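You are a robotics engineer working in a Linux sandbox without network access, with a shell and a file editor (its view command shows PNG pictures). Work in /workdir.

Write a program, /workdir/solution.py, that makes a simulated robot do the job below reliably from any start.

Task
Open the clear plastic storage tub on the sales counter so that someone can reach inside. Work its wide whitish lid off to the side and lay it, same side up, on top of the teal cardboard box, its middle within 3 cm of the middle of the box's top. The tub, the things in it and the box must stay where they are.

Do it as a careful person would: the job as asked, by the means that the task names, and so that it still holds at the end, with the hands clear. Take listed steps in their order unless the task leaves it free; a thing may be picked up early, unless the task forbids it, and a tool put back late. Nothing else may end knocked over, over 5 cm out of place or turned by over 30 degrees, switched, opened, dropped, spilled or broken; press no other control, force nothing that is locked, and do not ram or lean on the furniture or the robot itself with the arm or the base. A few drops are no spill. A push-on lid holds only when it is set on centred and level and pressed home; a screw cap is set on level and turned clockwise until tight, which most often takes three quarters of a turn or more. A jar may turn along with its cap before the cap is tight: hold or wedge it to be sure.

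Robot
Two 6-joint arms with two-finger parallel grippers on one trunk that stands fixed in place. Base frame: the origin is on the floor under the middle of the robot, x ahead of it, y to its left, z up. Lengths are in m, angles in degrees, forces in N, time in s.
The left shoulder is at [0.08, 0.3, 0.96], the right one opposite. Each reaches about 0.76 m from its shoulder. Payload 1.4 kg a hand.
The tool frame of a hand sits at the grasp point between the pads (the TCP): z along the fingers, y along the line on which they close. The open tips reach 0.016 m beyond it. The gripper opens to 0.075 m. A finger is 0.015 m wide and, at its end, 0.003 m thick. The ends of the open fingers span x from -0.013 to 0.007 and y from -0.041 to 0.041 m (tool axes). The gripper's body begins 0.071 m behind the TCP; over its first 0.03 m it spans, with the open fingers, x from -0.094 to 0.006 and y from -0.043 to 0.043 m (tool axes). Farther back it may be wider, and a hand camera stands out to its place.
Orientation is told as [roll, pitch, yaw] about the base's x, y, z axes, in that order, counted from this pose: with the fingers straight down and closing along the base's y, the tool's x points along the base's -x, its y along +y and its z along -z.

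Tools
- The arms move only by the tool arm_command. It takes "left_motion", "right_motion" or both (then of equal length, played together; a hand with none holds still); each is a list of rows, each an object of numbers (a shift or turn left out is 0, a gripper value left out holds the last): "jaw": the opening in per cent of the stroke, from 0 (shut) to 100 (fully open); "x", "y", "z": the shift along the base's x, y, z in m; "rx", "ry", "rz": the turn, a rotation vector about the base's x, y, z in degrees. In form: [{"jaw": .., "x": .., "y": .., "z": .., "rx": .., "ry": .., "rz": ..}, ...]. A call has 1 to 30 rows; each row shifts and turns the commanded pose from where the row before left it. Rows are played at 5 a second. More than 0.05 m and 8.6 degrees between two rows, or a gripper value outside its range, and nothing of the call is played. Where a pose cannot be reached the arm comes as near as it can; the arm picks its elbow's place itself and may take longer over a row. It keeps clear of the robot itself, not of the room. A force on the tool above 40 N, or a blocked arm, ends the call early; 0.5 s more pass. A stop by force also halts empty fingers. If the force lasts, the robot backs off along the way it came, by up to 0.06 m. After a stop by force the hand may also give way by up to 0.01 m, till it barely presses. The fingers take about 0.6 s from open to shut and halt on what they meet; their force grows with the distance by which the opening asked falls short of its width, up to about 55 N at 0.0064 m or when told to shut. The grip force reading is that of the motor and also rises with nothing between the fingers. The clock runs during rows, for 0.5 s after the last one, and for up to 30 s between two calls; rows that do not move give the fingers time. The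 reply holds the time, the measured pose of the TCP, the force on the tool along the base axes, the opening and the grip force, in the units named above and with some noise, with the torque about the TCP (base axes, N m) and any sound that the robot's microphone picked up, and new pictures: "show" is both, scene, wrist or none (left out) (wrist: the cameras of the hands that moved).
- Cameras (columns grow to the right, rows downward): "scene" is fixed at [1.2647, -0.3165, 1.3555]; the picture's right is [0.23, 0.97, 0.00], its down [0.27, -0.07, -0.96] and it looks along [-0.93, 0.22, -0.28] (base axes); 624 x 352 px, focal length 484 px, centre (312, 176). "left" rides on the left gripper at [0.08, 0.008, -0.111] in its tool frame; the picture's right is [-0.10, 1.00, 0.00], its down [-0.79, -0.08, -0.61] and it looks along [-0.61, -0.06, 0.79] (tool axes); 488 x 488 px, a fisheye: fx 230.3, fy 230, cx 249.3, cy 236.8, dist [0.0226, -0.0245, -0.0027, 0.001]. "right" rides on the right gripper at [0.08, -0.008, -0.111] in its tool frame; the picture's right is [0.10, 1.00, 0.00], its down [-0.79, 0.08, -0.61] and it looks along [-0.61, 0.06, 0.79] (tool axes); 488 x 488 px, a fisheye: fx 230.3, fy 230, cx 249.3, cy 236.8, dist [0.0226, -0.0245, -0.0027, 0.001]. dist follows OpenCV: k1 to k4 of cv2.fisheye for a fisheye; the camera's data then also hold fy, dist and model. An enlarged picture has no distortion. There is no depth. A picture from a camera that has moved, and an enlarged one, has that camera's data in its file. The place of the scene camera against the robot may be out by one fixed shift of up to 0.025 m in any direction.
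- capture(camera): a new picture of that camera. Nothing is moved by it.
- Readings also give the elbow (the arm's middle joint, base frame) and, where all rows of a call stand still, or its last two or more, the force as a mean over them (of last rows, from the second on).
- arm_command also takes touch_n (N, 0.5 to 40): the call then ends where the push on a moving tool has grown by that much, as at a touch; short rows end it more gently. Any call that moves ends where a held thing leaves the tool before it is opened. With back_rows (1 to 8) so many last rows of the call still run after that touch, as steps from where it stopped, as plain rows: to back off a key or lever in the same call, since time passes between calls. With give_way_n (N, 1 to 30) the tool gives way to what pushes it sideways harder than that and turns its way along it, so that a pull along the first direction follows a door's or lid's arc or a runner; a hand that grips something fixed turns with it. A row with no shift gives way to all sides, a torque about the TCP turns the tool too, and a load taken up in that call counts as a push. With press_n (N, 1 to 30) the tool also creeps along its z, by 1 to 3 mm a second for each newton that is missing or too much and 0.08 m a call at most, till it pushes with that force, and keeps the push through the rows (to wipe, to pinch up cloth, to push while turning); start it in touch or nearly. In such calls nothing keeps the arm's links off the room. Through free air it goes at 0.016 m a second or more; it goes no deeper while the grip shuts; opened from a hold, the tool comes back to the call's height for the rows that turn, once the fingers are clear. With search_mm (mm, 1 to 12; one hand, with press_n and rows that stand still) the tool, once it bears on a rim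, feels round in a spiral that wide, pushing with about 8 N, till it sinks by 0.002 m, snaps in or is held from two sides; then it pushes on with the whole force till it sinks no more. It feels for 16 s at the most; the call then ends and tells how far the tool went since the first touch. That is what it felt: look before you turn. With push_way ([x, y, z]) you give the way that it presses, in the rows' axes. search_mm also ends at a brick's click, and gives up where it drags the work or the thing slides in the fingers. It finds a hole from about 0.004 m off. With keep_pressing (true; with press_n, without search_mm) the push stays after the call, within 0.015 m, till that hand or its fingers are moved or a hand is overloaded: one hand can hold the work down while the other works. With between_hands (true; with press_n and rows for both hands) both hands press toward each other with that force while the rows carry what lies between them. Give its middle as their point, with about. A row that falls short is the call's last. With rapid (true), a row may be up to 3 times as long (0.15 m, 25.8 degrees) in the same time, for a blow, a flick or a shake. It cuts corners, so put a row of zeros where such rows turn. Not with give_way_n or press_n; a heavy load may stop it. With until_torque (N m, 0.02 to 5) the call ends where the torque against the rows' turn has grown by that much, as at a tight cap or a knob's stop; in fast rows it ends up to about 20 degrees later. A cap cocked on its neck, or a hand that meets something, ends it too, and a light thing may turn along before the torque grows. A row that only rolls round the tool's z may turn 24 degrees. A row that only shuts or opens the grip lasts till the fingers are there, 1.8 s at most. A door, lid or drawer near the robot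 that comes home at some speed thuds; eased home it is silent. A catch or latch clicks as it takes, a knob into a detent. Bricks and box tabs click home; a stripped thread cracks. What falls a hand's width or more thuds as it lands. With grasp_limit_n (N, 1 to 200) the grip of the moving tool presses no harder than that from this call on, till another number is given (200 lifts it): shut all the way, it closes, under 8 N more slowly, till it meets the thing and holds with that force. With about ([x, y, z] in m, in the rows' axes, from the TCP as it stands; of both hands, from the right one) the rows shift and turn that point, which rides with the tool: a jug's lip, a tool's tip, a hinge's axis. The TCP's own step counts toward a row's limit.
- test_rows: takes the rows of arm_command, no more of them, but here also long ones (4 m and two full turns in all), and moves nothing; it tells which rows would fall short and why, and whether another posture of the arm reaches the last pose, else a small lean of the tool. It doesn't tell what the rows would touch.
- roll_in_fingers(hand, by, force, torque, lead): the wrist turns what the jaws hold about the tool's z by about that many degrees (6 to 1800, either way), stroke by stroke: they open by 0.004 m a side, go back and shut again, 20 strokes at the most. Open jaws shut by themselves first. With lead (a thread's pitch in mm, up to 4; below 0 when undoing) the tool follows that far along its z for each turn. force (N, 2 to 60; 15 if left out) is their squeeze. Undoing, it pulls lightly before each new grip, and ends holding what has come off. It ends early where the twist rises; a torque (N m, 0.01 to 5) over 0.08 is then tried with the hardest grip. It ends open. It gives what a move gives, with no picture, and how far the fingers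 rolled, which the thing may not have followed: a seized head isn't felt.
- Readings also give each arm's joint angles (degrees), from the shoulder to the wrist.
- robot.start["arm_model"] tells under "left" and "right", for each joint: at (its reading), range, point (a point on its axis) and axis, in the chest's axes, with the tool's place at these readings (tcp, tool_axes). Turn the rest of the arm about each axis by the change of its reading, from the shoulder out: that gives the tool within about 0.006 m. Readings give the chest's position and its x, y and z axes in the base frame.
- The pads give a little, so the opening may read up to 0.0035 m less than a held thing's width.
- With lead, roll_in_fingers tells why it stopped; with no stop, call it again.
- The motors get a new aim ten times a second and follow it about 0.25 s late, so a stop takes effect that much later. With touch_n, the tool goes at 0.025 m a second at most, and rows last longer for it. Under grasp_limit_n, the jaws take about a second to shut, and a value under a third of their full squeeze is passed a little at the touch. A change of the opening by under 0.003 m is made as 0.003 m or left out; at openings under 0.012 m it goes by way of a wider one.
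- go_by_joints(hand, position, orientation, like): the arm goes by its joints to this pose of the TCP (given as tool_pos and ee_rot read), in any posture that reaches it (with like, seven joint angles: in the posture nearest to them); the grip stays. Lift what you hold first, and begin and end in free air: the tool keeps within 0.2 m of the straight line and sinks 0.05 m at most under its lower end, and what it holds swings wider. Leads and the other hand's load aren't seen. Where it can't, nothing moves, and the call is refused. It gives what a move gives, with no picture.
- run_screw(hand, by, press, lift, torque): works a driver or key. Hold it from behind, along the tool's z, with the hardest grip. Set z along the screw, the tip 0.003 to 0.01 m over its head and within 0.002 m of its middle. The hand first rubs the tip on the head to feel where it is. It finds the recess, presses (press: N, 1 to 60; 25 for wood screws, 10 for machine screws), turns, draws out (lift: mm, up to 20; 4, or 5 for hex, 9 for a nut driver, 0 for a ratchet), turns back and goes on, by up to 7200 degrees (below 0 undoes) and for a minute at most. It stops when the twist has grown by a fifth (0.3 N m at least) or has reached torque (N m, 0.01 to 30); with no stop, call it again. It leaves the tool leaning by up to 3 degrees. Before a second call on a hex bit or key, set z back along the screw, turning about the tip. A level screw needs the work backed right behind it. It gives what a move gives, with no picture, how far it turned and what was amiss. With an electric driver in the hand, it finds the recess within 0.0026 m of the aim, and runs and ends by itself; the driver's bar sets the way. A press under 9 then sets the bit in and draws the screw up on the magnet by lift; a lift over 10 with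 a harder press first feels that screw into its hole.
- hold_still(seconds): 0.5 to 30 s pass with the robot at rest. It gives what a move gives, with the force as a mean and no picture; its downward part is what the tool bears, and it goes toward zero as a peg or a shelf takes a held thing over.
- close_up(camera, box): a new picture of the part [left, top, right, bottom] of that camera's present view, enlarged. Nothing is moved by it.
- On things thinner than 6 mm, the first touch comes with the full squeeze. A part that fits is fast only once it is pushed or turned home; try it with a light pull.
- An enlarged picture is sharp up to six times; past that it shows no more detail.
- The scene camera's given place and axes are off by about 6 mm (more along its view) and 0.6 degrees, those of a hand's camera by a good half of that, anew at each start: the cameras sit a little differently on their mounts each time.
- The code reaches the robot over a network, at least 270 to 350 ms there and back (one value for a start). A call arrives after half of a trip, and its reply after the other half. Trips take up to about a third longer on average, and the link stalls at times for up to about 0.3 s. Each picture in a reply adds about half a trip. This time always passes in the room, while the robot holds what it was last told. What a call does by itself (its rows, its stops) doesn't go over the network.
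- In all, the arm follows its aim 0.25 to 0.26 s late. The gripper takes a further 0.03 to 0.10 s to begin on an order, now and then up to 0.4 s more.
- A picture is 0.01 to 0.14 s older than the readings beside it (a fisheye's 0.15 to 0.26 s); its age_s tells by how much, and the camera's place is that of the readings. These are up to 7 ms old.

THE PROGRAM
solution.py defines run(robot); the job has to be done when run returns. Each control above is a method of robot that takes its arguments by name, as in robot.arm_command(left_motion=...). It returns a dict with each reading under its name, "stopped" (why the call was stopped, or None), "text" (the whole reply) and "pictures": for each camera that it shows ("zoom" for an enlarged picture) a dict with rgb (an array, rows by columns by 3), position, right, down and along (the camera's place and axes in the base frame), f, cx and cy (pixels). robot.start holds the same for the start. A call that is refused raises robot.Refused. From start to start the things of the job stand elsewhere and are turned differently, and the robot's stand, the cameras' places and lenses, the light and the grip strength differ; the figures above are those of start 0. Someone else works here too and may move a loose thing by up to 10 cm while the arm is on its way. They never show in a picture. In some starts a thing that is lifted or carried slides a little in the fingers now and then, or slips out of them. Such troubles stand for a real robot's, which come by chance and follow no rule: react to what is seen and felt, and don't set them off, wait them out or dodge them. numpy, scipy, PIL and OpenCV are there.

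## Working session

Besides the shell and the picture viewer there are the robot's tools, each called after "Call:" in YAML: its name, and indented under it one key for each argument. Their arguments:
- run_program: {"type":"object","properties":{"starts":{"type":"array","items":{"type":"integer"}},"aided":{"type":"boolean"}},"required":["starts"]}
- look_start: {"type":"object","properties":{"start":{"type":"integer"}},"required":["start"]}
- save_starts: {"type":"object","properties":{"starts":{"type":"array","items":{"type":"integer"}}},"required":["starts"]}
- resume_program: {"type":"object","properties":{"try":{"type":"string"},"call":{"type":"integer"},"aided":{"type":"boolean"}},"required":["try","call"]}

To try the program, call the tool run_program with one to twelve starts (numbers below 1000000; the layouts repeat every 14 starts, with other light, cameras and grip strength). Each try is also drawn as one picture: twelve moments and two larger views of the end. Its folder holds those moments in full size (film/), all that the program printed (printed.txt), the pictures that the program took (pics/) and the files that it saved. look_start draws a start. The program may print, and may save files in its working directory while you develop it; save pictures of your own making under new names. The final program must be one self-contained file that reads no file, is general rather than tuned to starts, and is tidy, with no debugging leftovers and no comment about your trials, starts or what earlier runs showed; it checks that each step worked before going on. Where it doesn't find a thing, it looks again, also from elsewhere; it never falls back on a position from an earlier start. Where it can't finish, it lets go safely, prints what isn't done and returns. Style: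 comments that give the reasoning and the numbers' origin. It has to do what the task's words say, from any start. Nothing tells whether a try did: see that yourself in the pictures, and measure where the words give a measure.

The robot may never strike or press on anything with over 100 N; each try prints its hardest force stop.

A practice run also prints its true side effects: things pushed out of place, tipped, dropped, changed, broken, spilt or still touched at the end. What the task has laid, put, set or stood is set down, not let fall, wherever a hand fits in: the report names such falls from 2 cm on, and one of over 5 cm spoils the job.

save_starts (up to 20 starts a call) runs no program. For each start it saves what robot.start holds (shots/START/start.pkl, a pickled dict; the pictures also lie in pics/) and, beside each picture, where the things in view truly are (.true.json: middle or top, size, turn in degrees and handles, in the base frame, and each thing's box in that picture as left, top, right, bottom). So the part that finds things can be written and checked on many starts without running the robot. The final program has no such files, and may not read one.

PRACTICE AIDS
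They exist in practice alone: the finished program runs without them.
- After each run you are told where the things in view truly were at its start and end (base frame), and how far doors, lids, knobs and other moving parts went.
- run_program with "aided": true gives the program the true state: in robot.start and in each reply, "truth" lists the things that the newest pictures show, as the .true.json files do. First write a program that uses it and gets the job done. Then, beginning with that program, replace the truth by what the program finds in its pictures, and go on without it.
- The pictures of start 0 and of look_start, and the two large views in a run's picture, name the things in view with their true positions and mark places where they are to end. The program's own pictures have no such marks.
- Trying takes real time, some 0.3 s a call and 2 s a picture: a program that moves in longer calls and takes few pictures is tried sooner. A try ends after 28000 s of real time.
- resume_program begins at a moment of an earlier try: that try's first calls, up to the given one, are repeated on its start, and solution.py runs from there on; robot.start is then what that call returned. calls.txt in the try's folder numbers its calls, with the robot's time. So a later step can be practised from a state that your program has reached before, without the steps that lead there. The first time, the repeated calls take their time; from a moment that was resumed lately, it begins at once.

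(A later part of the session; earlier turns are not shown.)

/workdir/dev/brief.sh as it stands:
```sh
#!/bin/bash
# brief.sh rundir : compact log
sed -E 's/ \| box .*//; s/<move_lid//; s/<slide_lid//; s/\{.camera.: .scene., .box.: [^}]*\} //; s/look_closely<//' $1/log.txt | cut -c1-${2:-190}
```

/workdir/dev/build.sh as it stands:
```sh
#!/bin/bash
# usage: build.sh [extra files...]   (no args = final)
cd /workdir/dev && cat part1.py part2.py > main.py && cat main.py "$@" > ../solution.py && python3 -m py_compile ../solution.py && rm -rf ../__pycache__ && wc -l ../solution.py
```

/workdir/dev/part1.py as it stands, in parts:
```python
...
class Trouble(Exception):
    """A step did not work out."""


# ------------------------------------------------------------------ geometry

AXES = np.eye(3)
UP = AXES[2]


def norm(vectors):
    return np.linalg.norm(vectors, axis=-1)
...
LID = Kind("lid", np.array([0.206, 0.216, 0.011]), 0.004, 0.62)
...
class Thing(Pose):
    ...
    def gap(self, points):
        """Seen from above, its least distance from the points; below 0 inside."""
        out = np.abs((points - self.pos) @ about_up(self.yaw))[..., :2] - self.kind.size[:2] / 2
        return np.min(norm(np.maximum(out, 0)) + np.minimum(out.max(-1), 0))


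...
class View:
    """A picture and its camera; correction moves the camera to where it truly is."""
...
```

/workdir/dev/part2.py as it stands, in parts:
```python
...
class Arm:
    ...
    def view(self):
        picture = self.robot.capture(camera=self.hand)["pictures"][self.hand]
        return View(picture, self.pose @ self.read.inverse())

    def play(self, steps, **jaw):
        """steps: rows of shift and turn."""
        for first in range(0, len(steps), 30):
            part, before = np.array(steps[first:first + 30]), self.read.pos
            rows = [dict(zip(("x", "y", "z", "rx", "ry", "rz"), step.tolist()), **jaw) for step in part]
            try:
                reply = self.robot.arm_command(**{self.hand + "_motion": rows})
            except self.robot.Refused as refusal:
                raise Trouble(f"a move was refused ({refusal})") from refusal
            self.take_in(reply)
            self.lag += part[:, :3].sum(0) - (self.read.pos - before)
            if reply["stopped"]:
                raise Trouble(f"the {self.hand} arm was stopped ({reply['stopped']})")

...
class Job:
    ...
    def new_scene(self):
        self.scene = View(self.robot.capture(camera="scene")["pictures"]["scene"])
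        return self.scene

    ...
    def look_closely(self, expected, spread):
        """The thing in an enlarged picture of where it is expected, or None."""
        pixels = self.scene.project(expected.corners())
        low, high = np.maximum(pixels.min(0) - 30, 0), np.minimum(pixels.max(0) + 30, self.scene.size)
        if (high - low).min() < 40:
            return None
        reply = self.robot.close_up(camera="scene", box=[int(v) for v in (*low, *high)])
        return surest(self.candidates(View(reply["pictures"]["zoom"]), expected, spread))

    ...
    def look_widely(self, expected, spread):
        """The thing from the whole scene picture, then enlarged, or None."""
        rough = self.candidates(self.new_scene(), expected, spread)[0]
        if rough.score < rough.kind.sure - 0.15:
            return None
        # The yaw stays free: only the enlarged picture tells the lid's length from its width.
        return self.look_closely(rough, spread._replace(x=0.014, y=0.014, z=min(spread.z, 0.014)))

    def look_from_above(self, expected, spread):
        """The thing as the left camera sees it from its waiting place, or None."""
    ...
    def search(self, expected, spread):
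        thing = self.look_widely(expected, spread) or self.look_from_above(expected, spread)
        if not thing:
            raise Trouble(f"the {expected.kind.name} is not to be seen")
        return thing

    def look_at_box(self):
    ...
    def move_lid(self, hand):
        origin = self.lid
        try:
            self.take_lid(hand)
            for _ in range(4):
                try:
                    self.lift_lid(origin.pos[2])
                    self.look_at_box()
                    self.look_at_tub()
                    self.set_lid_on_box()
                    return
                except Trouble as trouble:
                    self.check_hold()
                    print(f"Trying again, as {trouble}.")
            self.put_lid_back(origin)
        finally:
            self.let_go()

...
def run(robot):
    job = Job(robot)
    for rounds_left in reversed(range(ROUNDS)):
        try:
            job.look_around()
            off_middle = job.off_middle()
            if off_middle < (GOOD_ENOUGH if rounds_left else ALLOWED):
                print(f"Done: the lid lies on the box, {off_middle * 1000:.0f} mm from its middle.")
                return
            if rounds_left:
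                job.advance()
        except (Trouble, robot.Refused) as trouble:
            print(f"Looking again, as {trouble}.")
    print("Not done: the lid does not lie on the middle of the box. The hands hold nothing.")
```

Call:
run_program:
  starts: [154,155,156,157,158,159,160,161]
  aided: true

```text
start 154: the program ran to its end; ended at 162 s after 87 calls; force stops 0; side effects: none; picture: runs/021_start154/film.png
truly, at the start (base frame, m): storage tub lid middle [0.55, 0.15, 1.035], turned -90.0 degrees; quiz game box middle [0.584, -0.079, 0.975], turned 30.0 degrees; clear storage tub middle [0.55, 0.15, 0.975], turned -90.0 degrees; calculator middle [0.56, 0.41, 0.93], turned -85.0 degrees; bandana middle [0.481, -0.691, 0.92], its own corners [[0.336, -0.544, 0.921], [0.333, -0.825, 0.921], [0.617, -0.833, 0.921], [0.62, -0.551, 0.921]], 100% lying open; till cash drawer middle [0.345, 0.7, 0.956], slid to 0.0 (shut 0.0, open 0.3)
truly, at the end (base frame, m): storage tub lid middle [0.587, -0.086, 1.035], turned -90.0 degrees; quiz game box middle [0.584, -0.079, 0.975], turned 30.0 degrees; wooden block middle [0.533, 0.188, 0.979], turned -92.0 degrees; wooden block middle [0.531, 0.157, 0.979], turned -92.0 degrees; calculator middle [0.56, 0.41, 0.93], turned -85.0 degrees; desk sign middle [0.592, 0.167, 0.988], turned -95.0 degrees; bandana middle [0.481, -0.691, 0.92], its own corners [[0.336, -0.544, 0.921], [0.333, -0.825, 0.921], [0.617, -0.833, 0.921], [0.62, -0.551, 0.921]], 100% lying open; clear storage tub middle [0.55, 0.15, 0.975], turned -90.0 degrees
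truly, parts that move: till cash drawer slides from 0 (shut) to 300 (open) mm: 0 at the start, 0 to 0 on the way, 0 at the end; till void key slides from 0 (shut) to 2 (open) mm: -0 at the start, -0 to -0 on the way, -0 at the end; till cash key slides from 0 (shut) to 2 (open) mm: -0 at the start, -0 to -0 on the way, -0 at the end; till five key slides from 0 (shut) to 2 (open) mm: -0 at the start, -0 to -0 on the way, -0 at the end; till one key slides from 0 (shut) to 2 (open) mm: -0 at the start, -0 to -0 on the way, -0 at the end
[0] G dropped on the tub
[75] FAULT at look_at_held_lid 1
[85] Looking again, as the lid is not between the fingers.
[158] Done: the lid lies on the box, 6 mm from its middle.

start 155: the program ran to its end; ended at 98 s after 56 calls; force stops 0; side effects: none; picture: runs/021_start155/film.png
truly, at the start (base frame, m): storage tub lid middle [0.55, 0.15, 1.035], turned -90.0 degrees; quiz game box middle [0.571, -0.126, 0.975], turned -142.0 degrees; calculator middle [0.355, 0.41, 0.93], turned -85.0 degrees; clear storage tub middle [0.55, 0.15, 0.975], turned -90.0 degrees; bandana middle [0.481, -0.691, 0.92], its own corners [[0.336, -0.544, 0.921], [0.333, -0.825, 0.921], [0.617, -0.833, 0.921], [0.62, -0.551, 0.921]], 100% lying open; till cash drawer middle [0.345, 0.7, 0.956], slid to 0.0 (shut 0.0, open 0.3)
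truly, at the end (base frame, m): storage tub lid middle [0.563, -0.126, 1.035], turned -90.0 degrees; quiz game box middle [0.571, -0.126, 0.975], turned -142.0 degrees; calculator middle [0.355, 0.41, 0.93], turned -85.0 degrees; wooden block middle [0.533, 0.188, 0.979], turned -92.0 degrees; desk sign middle [0.592, 0.167, 0.988], turned -95.0 degrees; bandana middle [0.481, -0.691, 0.92], its own corners [[0.336, -0.544, 0.921], [0.333, -0.825, 0.921], [0.617, -0.833, 0.921], [0.62, -0.551, 0.921]], 100% lying open; clear storage tub middle [0.55, 0.15, 0.975], turned -90.0 degrees
truly, parts that move: till cash drawer slides from 0 (shut) to 300 (open) mm: 0 at the start, 0 to 0 on the way, 0 at the end; till cash key slides from 0 (shut) to 2 (open) mm: -0 at the start, -0 to -0 on the way, -0 at the end; till void key slides from 0 (shut) to 2 (open) mm: -0 at the start, -0 to -0 on the way, -0 at the end
[0] H dropped over the box
[82] FAULT at look_at_held_lid 2
[90] Looking again, as the lid is not between the fingers.
[90] Done: the lid lies on the box, 9 mm from its middle.

start 156: the program ran to its end; ended at 194 s after 105 calls; force stops 0; side effects: storage tub lid was let fall 4 cm into its place; picture: runs/021_start156/film.png
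truly, at the start (base frame, m): storage tub lid middle [0.6, 0.15, 1.035], turned -90.0 degrees; quiz game box middle [0.626, -0.285, 0.975], turned 99.0 degrees; calculator middle [0.527, 0.41, 0.93], turned -85.0 degrees; till void key middle [0.416, 0.581, 1.096], slid to -0.0 (shut 0.0, open 0.002); clear storage tub middle [0.6, 0.15, 0.975], turned -90.0 degrees; bandana middle [0.531, -0.691, 0.92], its own corners [[0.386, -0.544, 0.921], [0.383, -0.825, 0.921], [0.667, -0.833, 0.921], [0.67, -0.551, 0.921]], 100% lying open; till cash drawer middle [0.395, 0.7, 0.956], slid to 0.0 (shut 0.0, open 0.3)
truly, at the end (base frame, m): storage tub lid middle [0.592, -0.083, 0.925], turned -96.0 degrees; quiz game box middle [0.626, -0.285, 0.975], turned 99.0 degrees; calculator middle [0.527, 0.41, 0.93], turned -85.0 degrees; wooden block middle [0.583, 0.188, 0.979], turned -92.0 degrees; wooden block middle [0.581, 0.157, 0.979], turned -92.0 degrees; bandana middle [0.531, -0.691, 0.92], its own corners [[0.386, -0.544, 0.921], [0.383, -0.825, 0.921], [0.667, -0.833, 0.921], [0.67, -0.551, 0.921]], 100% lying open
truly, parts that move: till void key slides from 0 (shut) to 2 (open) mm: -0 at the start, -0 to -0 on the way, -0 at the end; till cash drawer slides from 0 (shut) to 300 (open) mm: 0 at the start, 0 to 0 on the way, 0 at the end; till cash key slides from 0 (shut) to 2 (open) mm: -0 at the start, -0 to -0 on the way, -0 at the end
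[0] K dropped on the way
[86] FAULT at set_lid_on_box 1
[107] Looking again, as the lid is not between the fingers.
[107] Looking again, as the right hand cannot take the lid where it lies.
[107] Looking again, as the right hand cannot take the lid where it lies.
[107] Looking again, as the right hand cannot take the lid where it lies.
[107] Looking again, as the right hand cannot take the lid where it lies.
[107] Looking again, as the right hand cannot take the lid where it lies.
[107] Looking again, as the right hand cannot take the lid where it lies.
[107] Looking again, as the right hand cannot take the lid where it lies.
[107] Not done: the lid does not lie on the middle of the box. The hands hold nothing.

start 157: the program ran to its end; ended at 148 s after 88 calls; force stops 0; side effects: none; picture: runs/021_start157/film.png
truly, at the start (base frame, m): storage tub lid middle [0.55, 0.15, 1.035], turned -90.0 degrees; quiz game box middle [0.556, -0.137, 0.975], turned 93.0 degrees; calculator middle [0.49, 0.41, 0.93], turned -85.0 degrees; till void key middle [0.366, 0.581, 1.096], slid to -0.0 (shut 0.0, open 0.002); clear storage tub middle [0.55, 0.15, 0.975], turned -90.0 degrees; bandana middle [0.481, -0.691, 0.92], its own corners [[0.336, -0.544, 0.921], [0.333, -0.825, 0.921], [0.617, -0.833, 0.921], [0.62, -0.551, 0.921]], 100% lying open; till cash drawer middle [0.345, 0.7, 0.956], slid to 0.0 (shut 0.0, open 0.3)
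truly, at the end (base frame, m): storage tub lid middle [0.554, -0.14, 1.035], turned -87.0 degrees; quiz game box middle [0.556, -0.137, 0.975], turned 93.0 degrees; calculator middle [0.49, 0.41, 0.93], turned -85.0 degrees; wooden block middle [0.533, 0.188, 0.979], turned -92.0 degrees; wooden block middle [0.531, 0.157, 0.979], turned -92.0 degrees; desk sign middle [0.592, 0.167, 0.988], turned -95.0 degrees; bandana middle [0.481, -0.691, 0.92], its own corners [[0.336, -0.544, 0.921], [0.333, -0.825, 0.921], [0.617, -0.833, 0.921], [0.62, -0.551, 0.921]], 100% lying open; card stack middle [0.55, 0.17, 0.945], turned -90.0 degrees; clear storage tub middle [0.55, 0.15, 0.975], turned -90.0 degrees
truly, parts that move: till void key slides from 0 (shut) to 2 (open) mm: -0 at the start, -0 to -0 on the way, -0 at the end; till cash drawer slides from 0 (shut) to 300 (open) mm: 0 at the start, 0 to 0 on the way, 0 at the end
[0] H2 dropped low over the box
[87] FAULT at lower_lid 1
[102] Trying again, as the lid has not come down on the box's middle.
[144] Done: the lid lies on the box, 3 mm from its middle.

start 158: the program ran to its end; ended at 118 s after 68 calls; force stops 0; side effects: none; picture: runs/021_start158/film.png
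truly, at the start (base frame, m): storage tub lid middle [0.6, 0.15, 1.035], turned -90.0 degrees; quiz game box middle [0.597, -0.272, 0.975], turned -139.0 degrees; calculator middle [0.5, 0.38, 0.93], turned -85.0 degrees; till void key middle [0.416, 0.581, 1.096], slid to -0.0 (shut 0.0, open 0.002); clear storage tub middle [0.6, 0.15, 0.975], turned -90.0 degrees; bandana middle [0.531, -0.691, 0.92], its own corners [[0.386, -0.544, 0.921], [0.383, -0.825, 0.921], [0.667, -0.833, 0.921], [0.67, -0.551, 0.921]], 100% lying open; till cash drawer middle [0.395, 0.7, 0.956], slid to 0.0 (shut 0.0, open 0.3)
truly, at the end (base frame, m): storage tub lid middle [0.595, -0.271, 1.035], turned -88.0 degrees; quiz game box middle [0.597, -0.272, 0.975], turned -139.0 degrees; calculator middle [0.5, 0.38, 0.93], turned -85.0 degrees; wooden block middle [0.583, 0.188, 0.979], turned -92.0 degrees; wooden block middle [0.581, 0.157, 0.979], turned -92.0 degrees; desk sign middle [0.642, 0.167, 0.988], turned -95.0 degrees; card stack middle [0.6, 0.17, 0.945], turned -90.0 degrees; clear storage tub middle [0.6, 0.15, 0.975], turned -90.0 degrees; bandana middle [0.531, -0.691, 0.92], its own corners [[0.386, -0.544, 0.921], [0.383, -0.825, 0.921], [0.667, -0.833, 0.921], [0.67, -0.551, 0.921]], 100% lying open
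truly, parts that move: till void key slides from 0 (shut) to 2 (open) mm: -0 at the start, -0 to -0 on the way, -0 at the end; till cash drawer slides from 0 (shut) to 300 (open) mm: 0 at the start, 0 to 0 on the way, 0 at the end
[0] F2 slides a lot
[70] FAULT at set_lid_on_box 1
[114] Done: the lid lies on the box, 1 mm from its middle.

start 159: the program ran to its end; ended at 128 s after 81 calls; force stops 0; side effects: none; picture: runs/021_start159/film.png
truly, at the start (base frame, m): storage tub lid middle [0.6, 0.2, 1.035], turned -90.0 degrees; quiz game box middle [0.603, -0.039, 0.975], turned -165.0 degrees; calculator middle [0.539, 0.46, 0.93], turned -85.0 degrees; clear storage tub middle [0.6, 0.2, 0.975], turned -90.0 degrees; bandana middle [0.531, -0.641, 0.92], its own corners [[0.386, -0.494, 0.921], [0.383, -0.775, 0.921], [0.667, -0.783, 0.921], [0.67, -0.501, 0.921]], 100% lying open
truly, at the end (base frame, m): storage tub lid middle [0.608, -0.042, 1.035], turned -95.0 degrees; quiz game box middle [0.603, -0.039, 0.975], turned -165.0 degrees; wooden block middle [0.583, 0.238, 0.979], turned -92.0 degrees; calculator middle [0.539, 0.46, 0.93], turned -85.0 degrees; bandana middle [0.531, -0.641, 0.92], its own corners [[0.386, -0.494, 0.921], [0.383, -0.775, 0.921], [0.667, -0.783, 0.921], [0.67, -0.501, 0.921]], 100% lying open; wooden block middle [0.581, 0.207, 0.979], turned -92.0 degrees; desk sign middle [0.642, 0.217, 0.988], turned -95.0 degrees; clear storage tub middle [0.6, 0.2, 0.975], turned -90.0 degrees; card stack middle [0.6, 0.22, 0.945], turned -90.0 degrees
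[0] I box hidden from the scene camera
[125] Done: the lid lies on the box, 2 mm from its middle.

start 160: the program ran to its end; ended at 134 s after 80 calls; force stops 0; side effects: none; picture: runs/021_start160/film.png
truly, at the start (base frame, m): storage tub lid middle [0.55, 0.25, 1.035], turned -90.0 degrees; quiz game box middle [0.609, -0.239, 0.975], turned 34.0 degrees; calculator middle [0.45, 0.439, 0.93], turned -85.0 degrees; clear storage tub middle [0.55, 0.25, 0.975], turned -90.0 degrees; bandana middle [0.481, -0.591, 0.92], its own corners [[0.336, -0.444, 0.921], [0.333, -0.725, 0.921], [0.617, -0.733, 0.921], [0.62, -0.451, 0.921]], 100% lying open
truly, at the end (base frame, m): storage tub lid middle [0.616, -0.253, 1.035], turned -94.0 degrees; quiz game box middle [0.609, -0.239, 0.975], turned 34.0 degrees; wooden block middle [0.533, 0.288, 0.979], turned -92.0 degrees; wooden block middle [0.531, 0.257, 0.979], turned -92.0 degrees; calculator middle [0.45, 0.439, 0.93], turned -85.0 degrees; bandana middle [0.481, -0.591, 0.92], its own corners [[0.336, -0.444, 0.921], [0.333, -0.725, 0.921], [0.617, -0.733, 0.921], [0.62, -0.451, 0.921]], 100% lying open; desk sign middle [0.592, 0.267, 0.988], turned -95.0 degrees; clear storage tub middle [0.55, 0.25, 0.975], turned -90.0 degrees; card stack middle [0.55, 0.27, 0.945], turned -90.0 degrees
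truly, parts that move: till void key slides from 0 (shut) to 2 (open) mm: -0 at the start, -0 to -0 on the way, -0 at the end; till cash key slides from 0 (shut) to 2 (open) mm: -0 at the start, -0 to -0 on the way, -0 at the end
[0] I box hidden from the scene camera
[131] Done: the lid lies on the box, 2 mm from its middle.

start 161: the program ran to its end; ended at 120 s after 67 calls; force stops 0; side effects: none; picture: runs/021_start161/film.png
truly, at the start (base frame, m): storage tub lid middle [0.6, 0.15, 1.035], turned -90.0 degrees; quiz game box middle [0.517, -0.097, 0.975], turned 114.0 degrees; calculator middle [0.457, 0.41, 0.93], turned -85.0 degrees; till void key middle [0.416, 0.581, 1.096], slid to -0.0 (shut 0.0, open 0.002); clear storage tub middle [0.6, 0.15, 0.975], turned -90.0 degrees; bandana middle [0.531, -0.691, 0.92], its own corners [[0.386, -0.544, 0.921], [0.383, -0.825, 0.921], [0.667, -0.833, 0.921], [0.67, -0.551, 0.921]], 100% lying open; till cash drawer middle [0.395, 0.7, 0.956], slid to 0.0 (shut 0.0, open 0.3)
truly, at the end (base frame, m): storage tub lid middle [0.518, -0.094, 1.035], turned -111.0 degrees; quiz game box middle [0.517, -0.097, 0.975], turned 114.0 degrees; calculator middle [0.457, 0.41, 0.93], turned -85.0 degrees; wooden block middle [0.583, 0.188, 0.979], turned -92.0 degrees; wooden block middle [0.581, 0.157, 0.979], turned -92.0 degrees; desk sign middle [0.642, 0.167, 0.988], turned -95.0 degrees; bandana middle [0.531, -0.691, 0.92], its own corners [[0.386, -0.544, 0.921], [0.383, -0.825, 0.921], [0.667, -0.833, 0.921], [0.67, -0.551, 0.921]], 100% lying open; clear storage tub middle [0.6, 0.15, 0.975], turned -90.0 degrees
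truly, parts that move: till void key slides from 0 (shut) to 2 (open) mm: -0 at the start, -0 to -0 on the way, -0 at the end; till cash drawer slides from 0 (shut) to 300 (open) mm: 0 at the start, 0 to 0 on the way, 0 at the end; till cash key slides from 0 (shut) to 2 (open) mm: -0 at the start, -0 to -0 on the way, -0 at the end; till five key slides from 0 (shut) to 2 (open) mm: -0 at the start, -0 to -0 on the way, -0 at the end; till one key slides from 0 (shut) to 2 (open) mm: -0 at the start, -0 to -0 on the way, -0 at the end
[0] L lid hidden from the scene camera at first
[17] FAULT at confirm_lid 1
[116] Done: the lid lies on the box, 5 mm from its middle.
```

```bash
cd /workdir; dev/brief.sh runs/021_start156 200 | sed -n '/FAULT/,$p' | grep -v "capture" | sed -n 1,62p | cut -c1-190
```

```text
[  85.9] PRINT FAULT at set_lid_on_box 1
[  94.0] r shift<drop_between n13 d[  43. -241.    0.] jaw None -> [0.4903, -0.1685, 1.1247] [92.9, 1.6, -68.3] F [-1.0, 0.1, -1.0] gap 0.0102 
[  95.5] r set_jaw<drop<drop_between n1 d[0. 0. 0.] jaw 90 -> [0.4897, -0.169, 1.1279] [93.6, 1.6, -68.1] F [1.4, 0.7, -1.5] gap 0.0678 
[  96.9] r shift<drop<drop_between n2 d[-57. -20.   0.] jaw None -> [0.4332, -0.1881, 1.1371] [95.0, 1.3, -68.1] F [1.9, 0.6, 2.0] gap 0.0678 
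[  98.5] r set_jaw<drop<drop_between n1 d[0. 0. 0.] jaw 0 -> [0.433, -0.1884, 1.1369] [94.9, 1.3, -68.1] F [4.1, 1.0, -0.1] gap 0.0 
[ 101.8] r shift<line<settle<set_lid_on_box n12 d[ 123. -200.  -25.] jaw None -> [0.5538, -0.387, 1.1138] [92.8, 0.5, -47.8] F [-7.4, 5.1, -0.4] gap 0.0 
[ 103.1] r set_jaw<let_go n1 d[0. 0. 0.] jaw 22 -> [0.5541, -0.3871, 1.1134] [92.8, 0.4, -47.5] F [-3.4, 4.5, -0.3] gap 0.0159 
[ 107.2] r swing<stand_by n15 d[-254.  -13.   46.] jaw None -> [0.3032, -0.401, 1.1563] [16.6, -36.7, -35.7] F [1.1, -2.3, 3.5] gap 0.0159 
[ 107.2] PRINT Looking again, as the lid is not between the fingers.
[ 107.2] close_up still_there<look_around lid [0.592, -0.083, 0.925] -96.0 0
[ 107.2]    locate lid [624 352] score 0.51 pos [ 0.6201 -0.2392  1.0447] yaw 9.8 tilt 2.2 from-exp [-12.6  37.8   0.7] err [  28.1 -156.2  119.7] 15.8 (0.9s)
[ 107.2]    locate lid [624 352] score 0.48 pos [ 0.6294 -0.2408  1.0445] yaw 9.2 tilt 0.8 from-exp [-3.2 36.2  0.4] err [  37.4 -157.8  119.5] 15.2 (1.2s)
[ 107.2] close_up look_widely<search<look_around lid [0.592, -0.083, 0.925] -96.0 0
[ 107.2]    locate lid [624 352] score 0.53 pos [ 0.629  -0.2408  1.0483] yaw 10.2 tilt 2.7 from-exp [-0.5 -0.   3.8] err [  37.  -157.8  123.3] 16.2 (1.1s)
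[ 107.2]    locate box fish score 0.84 pos [ 0.6386 -0.3072  1.0187] yaw -83.0 tilt 2.1 from-exp [  3.7 -29.   35.1] err [ 12.6 -22.2  43.7] -2.0 (2.4s)
[ 107.2]    correct left [-3.  18.6 18.1] [ 3.4 -3.2 -0.4]
[ 107.2]    locate lid fish score 0.78 pos [ 0.4694 -0.3356  1.0293] yaw 73.7 tilt 2.9 from-exp [-163.3  -58.7  -14.8] err [-122.6 -252.6  104.3] 79.7 (1.5s)
[ 107.2] close_up still_there<look_at_box<look_around lid [0.592, -0.083, 0.925] -96.0 0
[ 107.2]    locate box [624 352] score 0.93 pos [ 0.6349 -0.2782  0.9836] yaw -81.9 tilt 0.6 from-exp [ 0.1 -0.   0. ] err [8.9 6.8 8.6] -0.9 (1.1s)
[ 107.2]    tub [0.6171 0.1559 0.9867] -0.7 
[ 107.2] PRINT Looking again, as the right hand cannot take the lid where it lies.
[ 107.2] close_up still_there<look_around lid [0.592, -0.083, 0.925] -96.0 0
[ 107.2]    locate lid [624 352] score 0.46 pos [ 0.492  -0.3556  1.0348] yaw 84.3 tilt 3.3 from-exp [ 22.6 -20.    5.5] err [-100.  -272.6  109.8] -89.7 (0.4s)
[ 107.2]    locate lid [624 352] score 0.54 pos [ 0.5344 -0.2342  1.0289] yaw 90.3 tilt 2.8 from-exp [ 65.  101.4  -0.4] err [ -57.6 -151.2  103.9] -83.7 (1.0s)
[ 107.2] close_up look_widely<search<look_around lid [0.592, -0.083, 0.925] -96.0 0
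[ 107.2]    locate lid [624 352] score 0.49 pos [ 0.5654 -0.2342  1.0273] yaw 86.8 tilt 2.7 from-exp [31.   0.1 -1.6] err [ -26.6 -151.2  102.3] -87.2 (1.0s)
[ 107.2]    locate box fish score 0.88 pos [ 0.6369 -0.2825  0.9824] yaw -80.9 tilt 0.3 from-exp [ 1.9 -4.3 -1.2] err [10.9  2.5  7.4] 0.1 (1.8s)
[ 107.2]    correct left [10.6 26.7 23.5] [ 3.5 -2.7 -1.4]
[ 107.2]    locate lid fish score 0.96 pos [ 0.4547 -0.3417  1.0281] yaw 80.3 tilt 2.8 from-exp [-14.7  -6.1  -1.2] err [-137.3 -258.7  103.1] 86.3 (1.4s)
[ 107.2] close_up still_there<look_at_box<look_around lid [0.592, -0.083, 0.925] -96.0 0
[ 107.2]    locate box [624 352] score 0.92 pos [ 0.6348 -0.2782  0.9836] yaw -81.9 tilt 0.6 from-exp [-0.1  0.  -0. ] err [8.8 6.8 8.6] -0.9 (1.0s)
[ 107.2]    tub [0.6171 0.1559 0.9867] -0.7 
[ 107.2] PRINT Looking again, as the right hand cannot take the lid where it lies.
[ 107.2] close_up still_there<look_around lid [0.592, -0.083, 0.925] -96.0 0
[ 107.2]    locate lid [624 352] score 0.50 pos [ 0.4794 -0.352   1.031 ] yaw 85.2 tilt 3.3 from-exp [ 24.7 -10.3   2.9] err [-112.6 -269.   106. ] -88.8 (0.3s)
[ 107.2]    locate lid [624 352] score 0.58 pos [ 0.4729 -0.3672  1.0285] yaw 85.7 tilt 3.1 from-exp [ 18.2 -25.4   0.5] err [-119.1 -284.2  103.5] -88.3 (1.1s)
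[ 107.2] close_up look_widely<search<look_around lid [0.592, -0.083, 0.925] -96.0 0
[ 107.2]    locate lid [624 352] score 0.59 pos [ 0.4747 -0.3676  1.0292] yaw 85.2 tilt 3.4 from-exp [ 1.8 -0.4  0.7] err [-117.3 -284.6  104.2] -88.8 (0.3s)
[ 107.2]    locate box fish score 0.86 pos [ 0.6359 -0.2798  0.9828] yaw -82.0 tilt 0.9 from-exp [ 1.1 -1.6 -0.8] err [9.9 5.2 7.8] -1.0 (2.1s)
[ 107.2]    correct left [ 6.4 27.9 22.8] [ 3.5 -3.  -1.3]
[ 107.2]    locate lid fish score 0.96 pos [ 0.4539 -0.3433  1.027 ] yaw 81.0 tilt 2.5 from-exp [-0.8 -1.5 -1. ] err [-138.1 -260.3  102. ] 87.0 (1.4s)
[ 107.2] close_up still_there<look_at_box<look_around lid [0.592, -0.083, 0.925] -96.0 0
[ 107.2]    locate box [624 352] score 0.93 pos [ 0.6349 -0.2782  0.9836] yaw -81.9 tilt 0.6 from-exp [ 0.1 -0.   0. ] err [8.9 6.8 8.6] -0.9 (1.3s)
[ 107.2]    tub [0.6171 0.1559 0.9867] -0.7 
[ 107.2] PRINT Looking again, as the right hand cannot take the lid where it lies.
[ 107.2] close_up still_there<look_around lid [0.592, -0.083, 0.925] -96.0 0
[ 107.2]    locate lid [624 352] score 0.59 pos [ 0.4622 -0.3539  1.025 ] yaw 85.0 tilt 3.5 from-exp [  8.4 -10.6  -2.1] err [-129.8 -270.9  100. ] -89.0 (0.3s)
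[ 107.2]    locate lid [624 352] score 0.59 pos [ 0.4709 -0.3677  1.0277] yaw 85.8 tilt 3.0 from-exp [ 17.  -24.4   0.7] err [-121.1 -284.7  102.7] -88.2 (0.9s)
[ 107.2] close_up look_widely<search<look_around lid [0.592, -0.083, 0.925] -96.0 0
[ 107.2]    locate lid [624 352] score 0.51 pos [ 0.4613 -0.3679  1.0248] yaw 84.6 tilt 3.6 from-exp [-9.6 -0.3 -2.9] err [-130.7 -284.9   99.8] -89.4 (0.3s)
[ 107.2]    locate box fish score 0.87 pos [ 0.6348 -0.2783  0.9835] yaw -82.0 tilt 0.6 from-exp [-0.1 -0.1 -0.1] err [8.8 6.7 8.5] -1.0 (1.7s)
[ 107.2]    correct left [ 5.4 27.3 23.4] [ 3.5 -3.1 -1.3]
[ 107.2]    locate lid fish score 0.94 pos [ 0.4537 -0.3455  1.026 ] yaw 81.2 tilt 2.2 from-exp [-0.1 -2.2 -1. ] err [-138.3 -262.5  101. ] 87.2 (1.2s)
[ 107.2] close_up still_there<look_at_box<look_around lid [0.592, -0.083, 0.925] -96.0 0
[ 107.2]    locate box [624 352] score 0.93 pos [ 0.6349 -0.2782  0.9836] yaw -81.9 tilt 0.6 from-exp [0. 0. 0.] err [8.9 6.8 8.6] -0.9 (1.2s)
[ 107.2]    tub [0.6171 0.1559 0.9867] -0.7 
[ 107.2] PRINT Looking again, as the right hand cannot take the lid where it lies.
[ 107.2] close_up still_there<look_around lid [0.592, -0.083, 0.925] -96.0 0
[ 107.2]    locate lid [624 352] score 0.55 pos [ 0.4823 -0.3556  1.0199] yaw 84.9 tilt 2.4 from-exp [ 28.5 -10.1  -6.1] err [-109.7 -272.6   94.9] -89.1 (0.3s)
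[ 107.2]    locate lid [624 352] score 0.63 pos [ 0.4687 -0.3519  1.0271] yaw 86.7 tilt 2.9 from-exp [15.  -6.4  1.1] err [-123.3 -268.9  102.1] -87.3 (1.1s)
[ 107.2] close_up look_widely<search<look_around lid [0.592, -0.083, 0.925] -96.0 0
[ 107.2]    locate lid [624 352] score 0.56 pos [ 0.4784 -0.3544  1.0302] yaw 84.0 tilt 3.4 from-exp [ 9.7 -2.6  3.1] err [-113.6 -271.4  105.2] 90.0 (0.4s)
```

View /workdir/runs/021_start156/film.png

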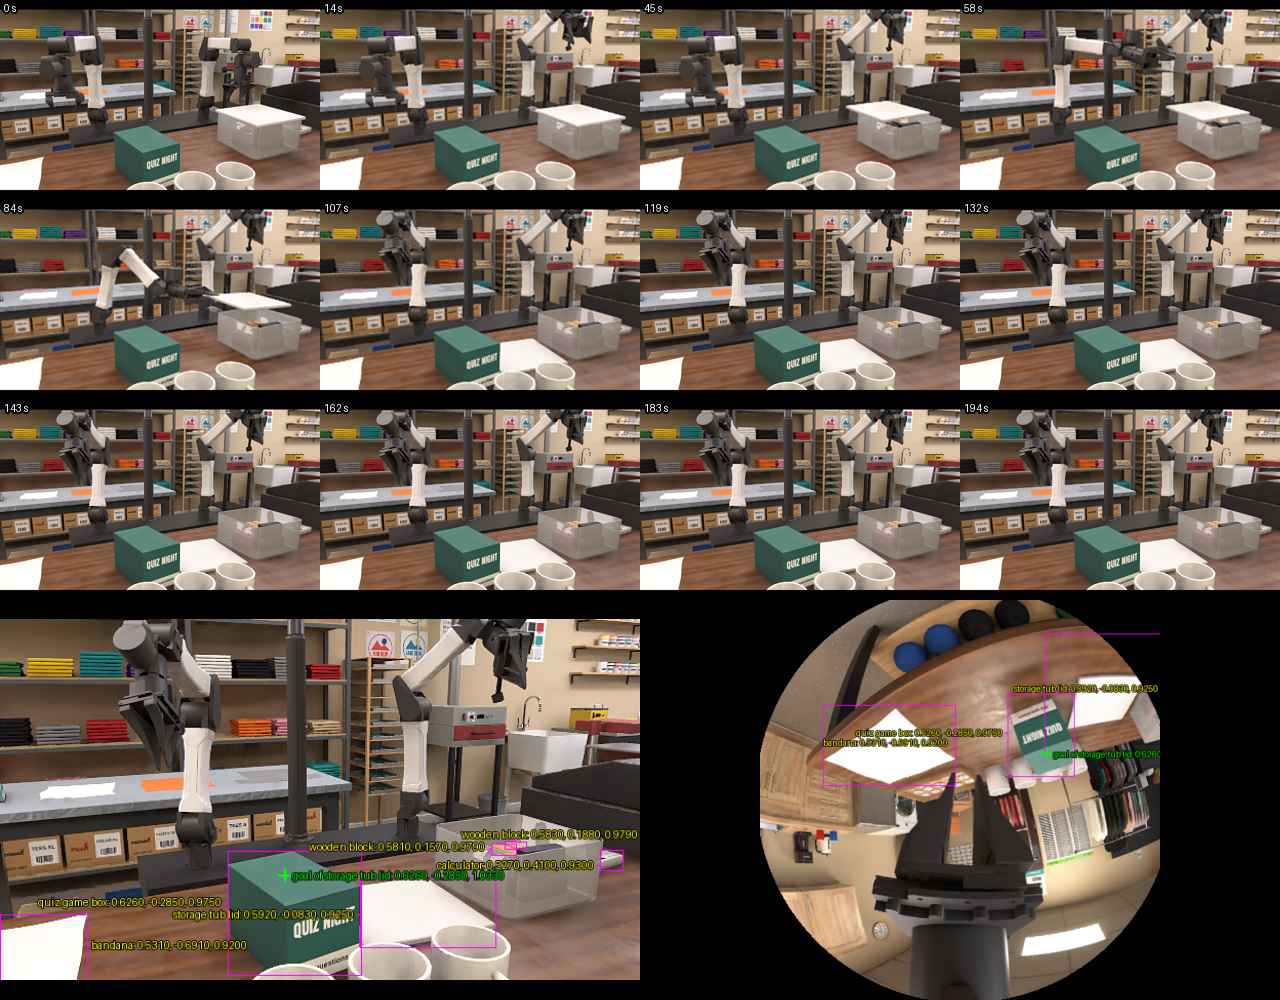

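```bash
cd /workdir/dev; cp part1.py part1_v2.py; cp part2.py part2_v2.py; python3 - <<'E'
def edit(fn, pairs):
    s=open(fn).read()
    for a,b in pairs:
        assert s.count(a)==1,(fn,a,s.count(a))
        s=s.replace(a,b)
    open(fn,'w').write(s)
edit('part1.py',[
('''    """A step did not work out."""
''','''    """A step did not work out."""


def ask(robot, control, **arguments):
    """Call one of the robot's controls; a refusal is a trouble like any other."""
    try:
        return getattr(robot, control)(**arguments)
    except robot.Refused as refusal:
        raise Trouble(f"{control} was refused ({refusal})") from refusal
'''),
])
edit('part2.py',[
('''self.robot.capture(camera=self.hand)["pictures"]''','''ask(self.robot, "capture", camera=self.hand)["pictures"]'''),
('''            try:
                reply = self.robot.arm_command(**{self.hand + "_motion": rows})
            except self.robot.Refused as refusal:
                raise Trouble(f"a move was refused ({refusal})") from refusal
''','''            reply = ask(self.robot, "arm_command", **{self.hand + "_motion": rows})
'''),
('''View(self.robot.capture(camera="scene")["pictures"]["scene"])''','''View(ask(self.robot, "capture", camera="scene")["pictures"]["scene"])'''),
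('''self.robot.close_up(camera="scene", box=''','''ask(self.robot, "close_up", camera="scene", box='''),
('''except (Trouble, robot.Refused) as trouble:''','''except Trouble as trouble:'''),
('''        thing = self.look_widely(expected, spread) or self.look_from_above(expected, spread)
        if not thing:
            raise Trouble(f"the {expected.kind.name} is not to be seen")
        return thing
''','''        for look in (self.look_widely, self.look_from_above):
            thing = look(expected, spread)
            if thing and not self.floats(thing):
                return thing
        raise Trouble(f"the {expected.kind.name} is not to be seen")

    def floats(self, thing):
        """A lid with neither tub nor box under it is a look-alike. The margin is for a lid
        that was slid by 6 cm on a tub that has since been moved by 10."""
        if thing.kind is not LID or self.tub is None:
            return False
        return min(self.tub.gap(thing.pos), self.box.gap(thing.pos)) > 0.07
'''),
])
E
./build.sh; awk 'length>100{print FILENAME": "FNR": "length}' part1.py part2.py | wc -l; awk 'length>100{print FNR": "$0}' part1.py part2.py; python3 -m pyflakes ../solution.py 2>&1 | head
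```

```text
1033 ../solution.py
28
251:     return outline, crease, points + kind.rounding * unit(np.where(crease[..., None], a + b, grazed))
275:     spots = places[:, None] + np.c_[lattice((1, 1), 1) * 0.28, np.full(9, 0.5)] * kind.size[[0, 0, 2]]
332:         peaks = strength[:, 1:-1] * (strength[:, 1:-1] >= np.maximum(strength[:, :-2], strength[:, 2:]))
349:     met = (trust > 0.2) * np.exp(-0.5 * ((miss - slopes @ change) / np.maximum(1, scale / 1000)) ** 2)
350:     score = met.sum() / max(seen.sum(), 0.4 * len(seen), 1) - 0.03 * np.log1p(prior @ state ** 2 / 4)
376:             alike = (norm(spots[:, None] - spots[chosen]) < distance) & (apart[turns][:, turns[chosen]] < angle)
382:     things += [fit(view, best.moved(0.014 * way), expected, spread, others) for way in (*AXES, *-AXES)]
28:         self.tool = chest @ Pose(model["tcp"], Rotation.from_matrix(np.transpose(model["tool_axes"])).as_matrix())
33:         for point, axis, rot in zip(self.points, self.axes, turn(self.axes * (joints - self.at)[:, None])):
48:             change = np.degrees(np.linalg.solve(slopes.T @ slopes + 1e-4 * np.eye(6), slopes.T @ error))
49:             change = np.clip(joints + change * min(1, 25 / np.abs(change).max()), *self.limits.T) - joints
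99:             rows = [dict(zip(("x", "y", "z", "rx", "ry", "rz"), step.tolist()), **jaw) for step in part]
121:             if norm(goal.pos - self.pose.pos) < within and norm(turn_of(goal.rot @ self.pose.rot.T)) < 1.5:
132:             way = [self.chain.forward(joints)[0] for joints in np.linspace(self.joints, goal, count)]
133:             steps = np.array([np.r_[b.pos - a.pos, turn_of(b.rot @ a.rot.T)] for a, b in zip(way, way[1:])])
134:             if norm(steps[:, :3]).max() < 0.04 and norm(steps[:, 3:]).max() < 8:  # under a row's limits
231:             set_down = choose_set_down(arm, Pose(lid.pos, about_up(lid.yaw)).inverse() @ hand, box, tub, yaw)
314:             things += [Thing(FINGERS, arm.pose @ FINGERS_ON_TOOL) for arm in (self.left, self.right)]
329:         low, high = np.maximum(pixels.min(0) - 30, 0), np.minimum(pixels.max(0) + 30, self.scene.size)
397:             contrast, pose = best_near(Pose(self.tub.pos, about_up(self.tub.yaw + yaw)), 3 * MOVED.x, 0.008)
458:         self.align_from(arm, [Pose(self.lid.pos + height * UP - back * ahead, hand_rot(yaw, dip, 90))
463:         touch = tips_at(arm, spot, yaw, SHALLOW_DIPS if self.skids % 2 else STEEP_DIPS + SHALLOW_DIPS)
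511:         self.align_from(arm, [Pose(hand.pos + height * UP - back * ahead, hand_rot(heading(ahead), dip, 90))
542:         self.lid = self.look_closely(expected, HELD) or self.look_closely(expected, SLID) or expected
567:             choice = choose_set_down(arm, self.grip, self.box, self.tub, heading(arm.pose.rot[:, 2]))
592:         if self.grip:  # set down or lost, the lid is next looked for level, at the height of the tops
594:             self.lid = Thing(LID, Pose(flat(lid.pos) + (self.box.pos[2] + LID_LIFT) * UP, about_up(lid.yaw)))
624:         far_enough = not self.lid_on_tub() or norm(flat(self.lid.pos - self.tub.pos)) > OVERHANG - 0.01
python3.13: No module named pyflakes
```

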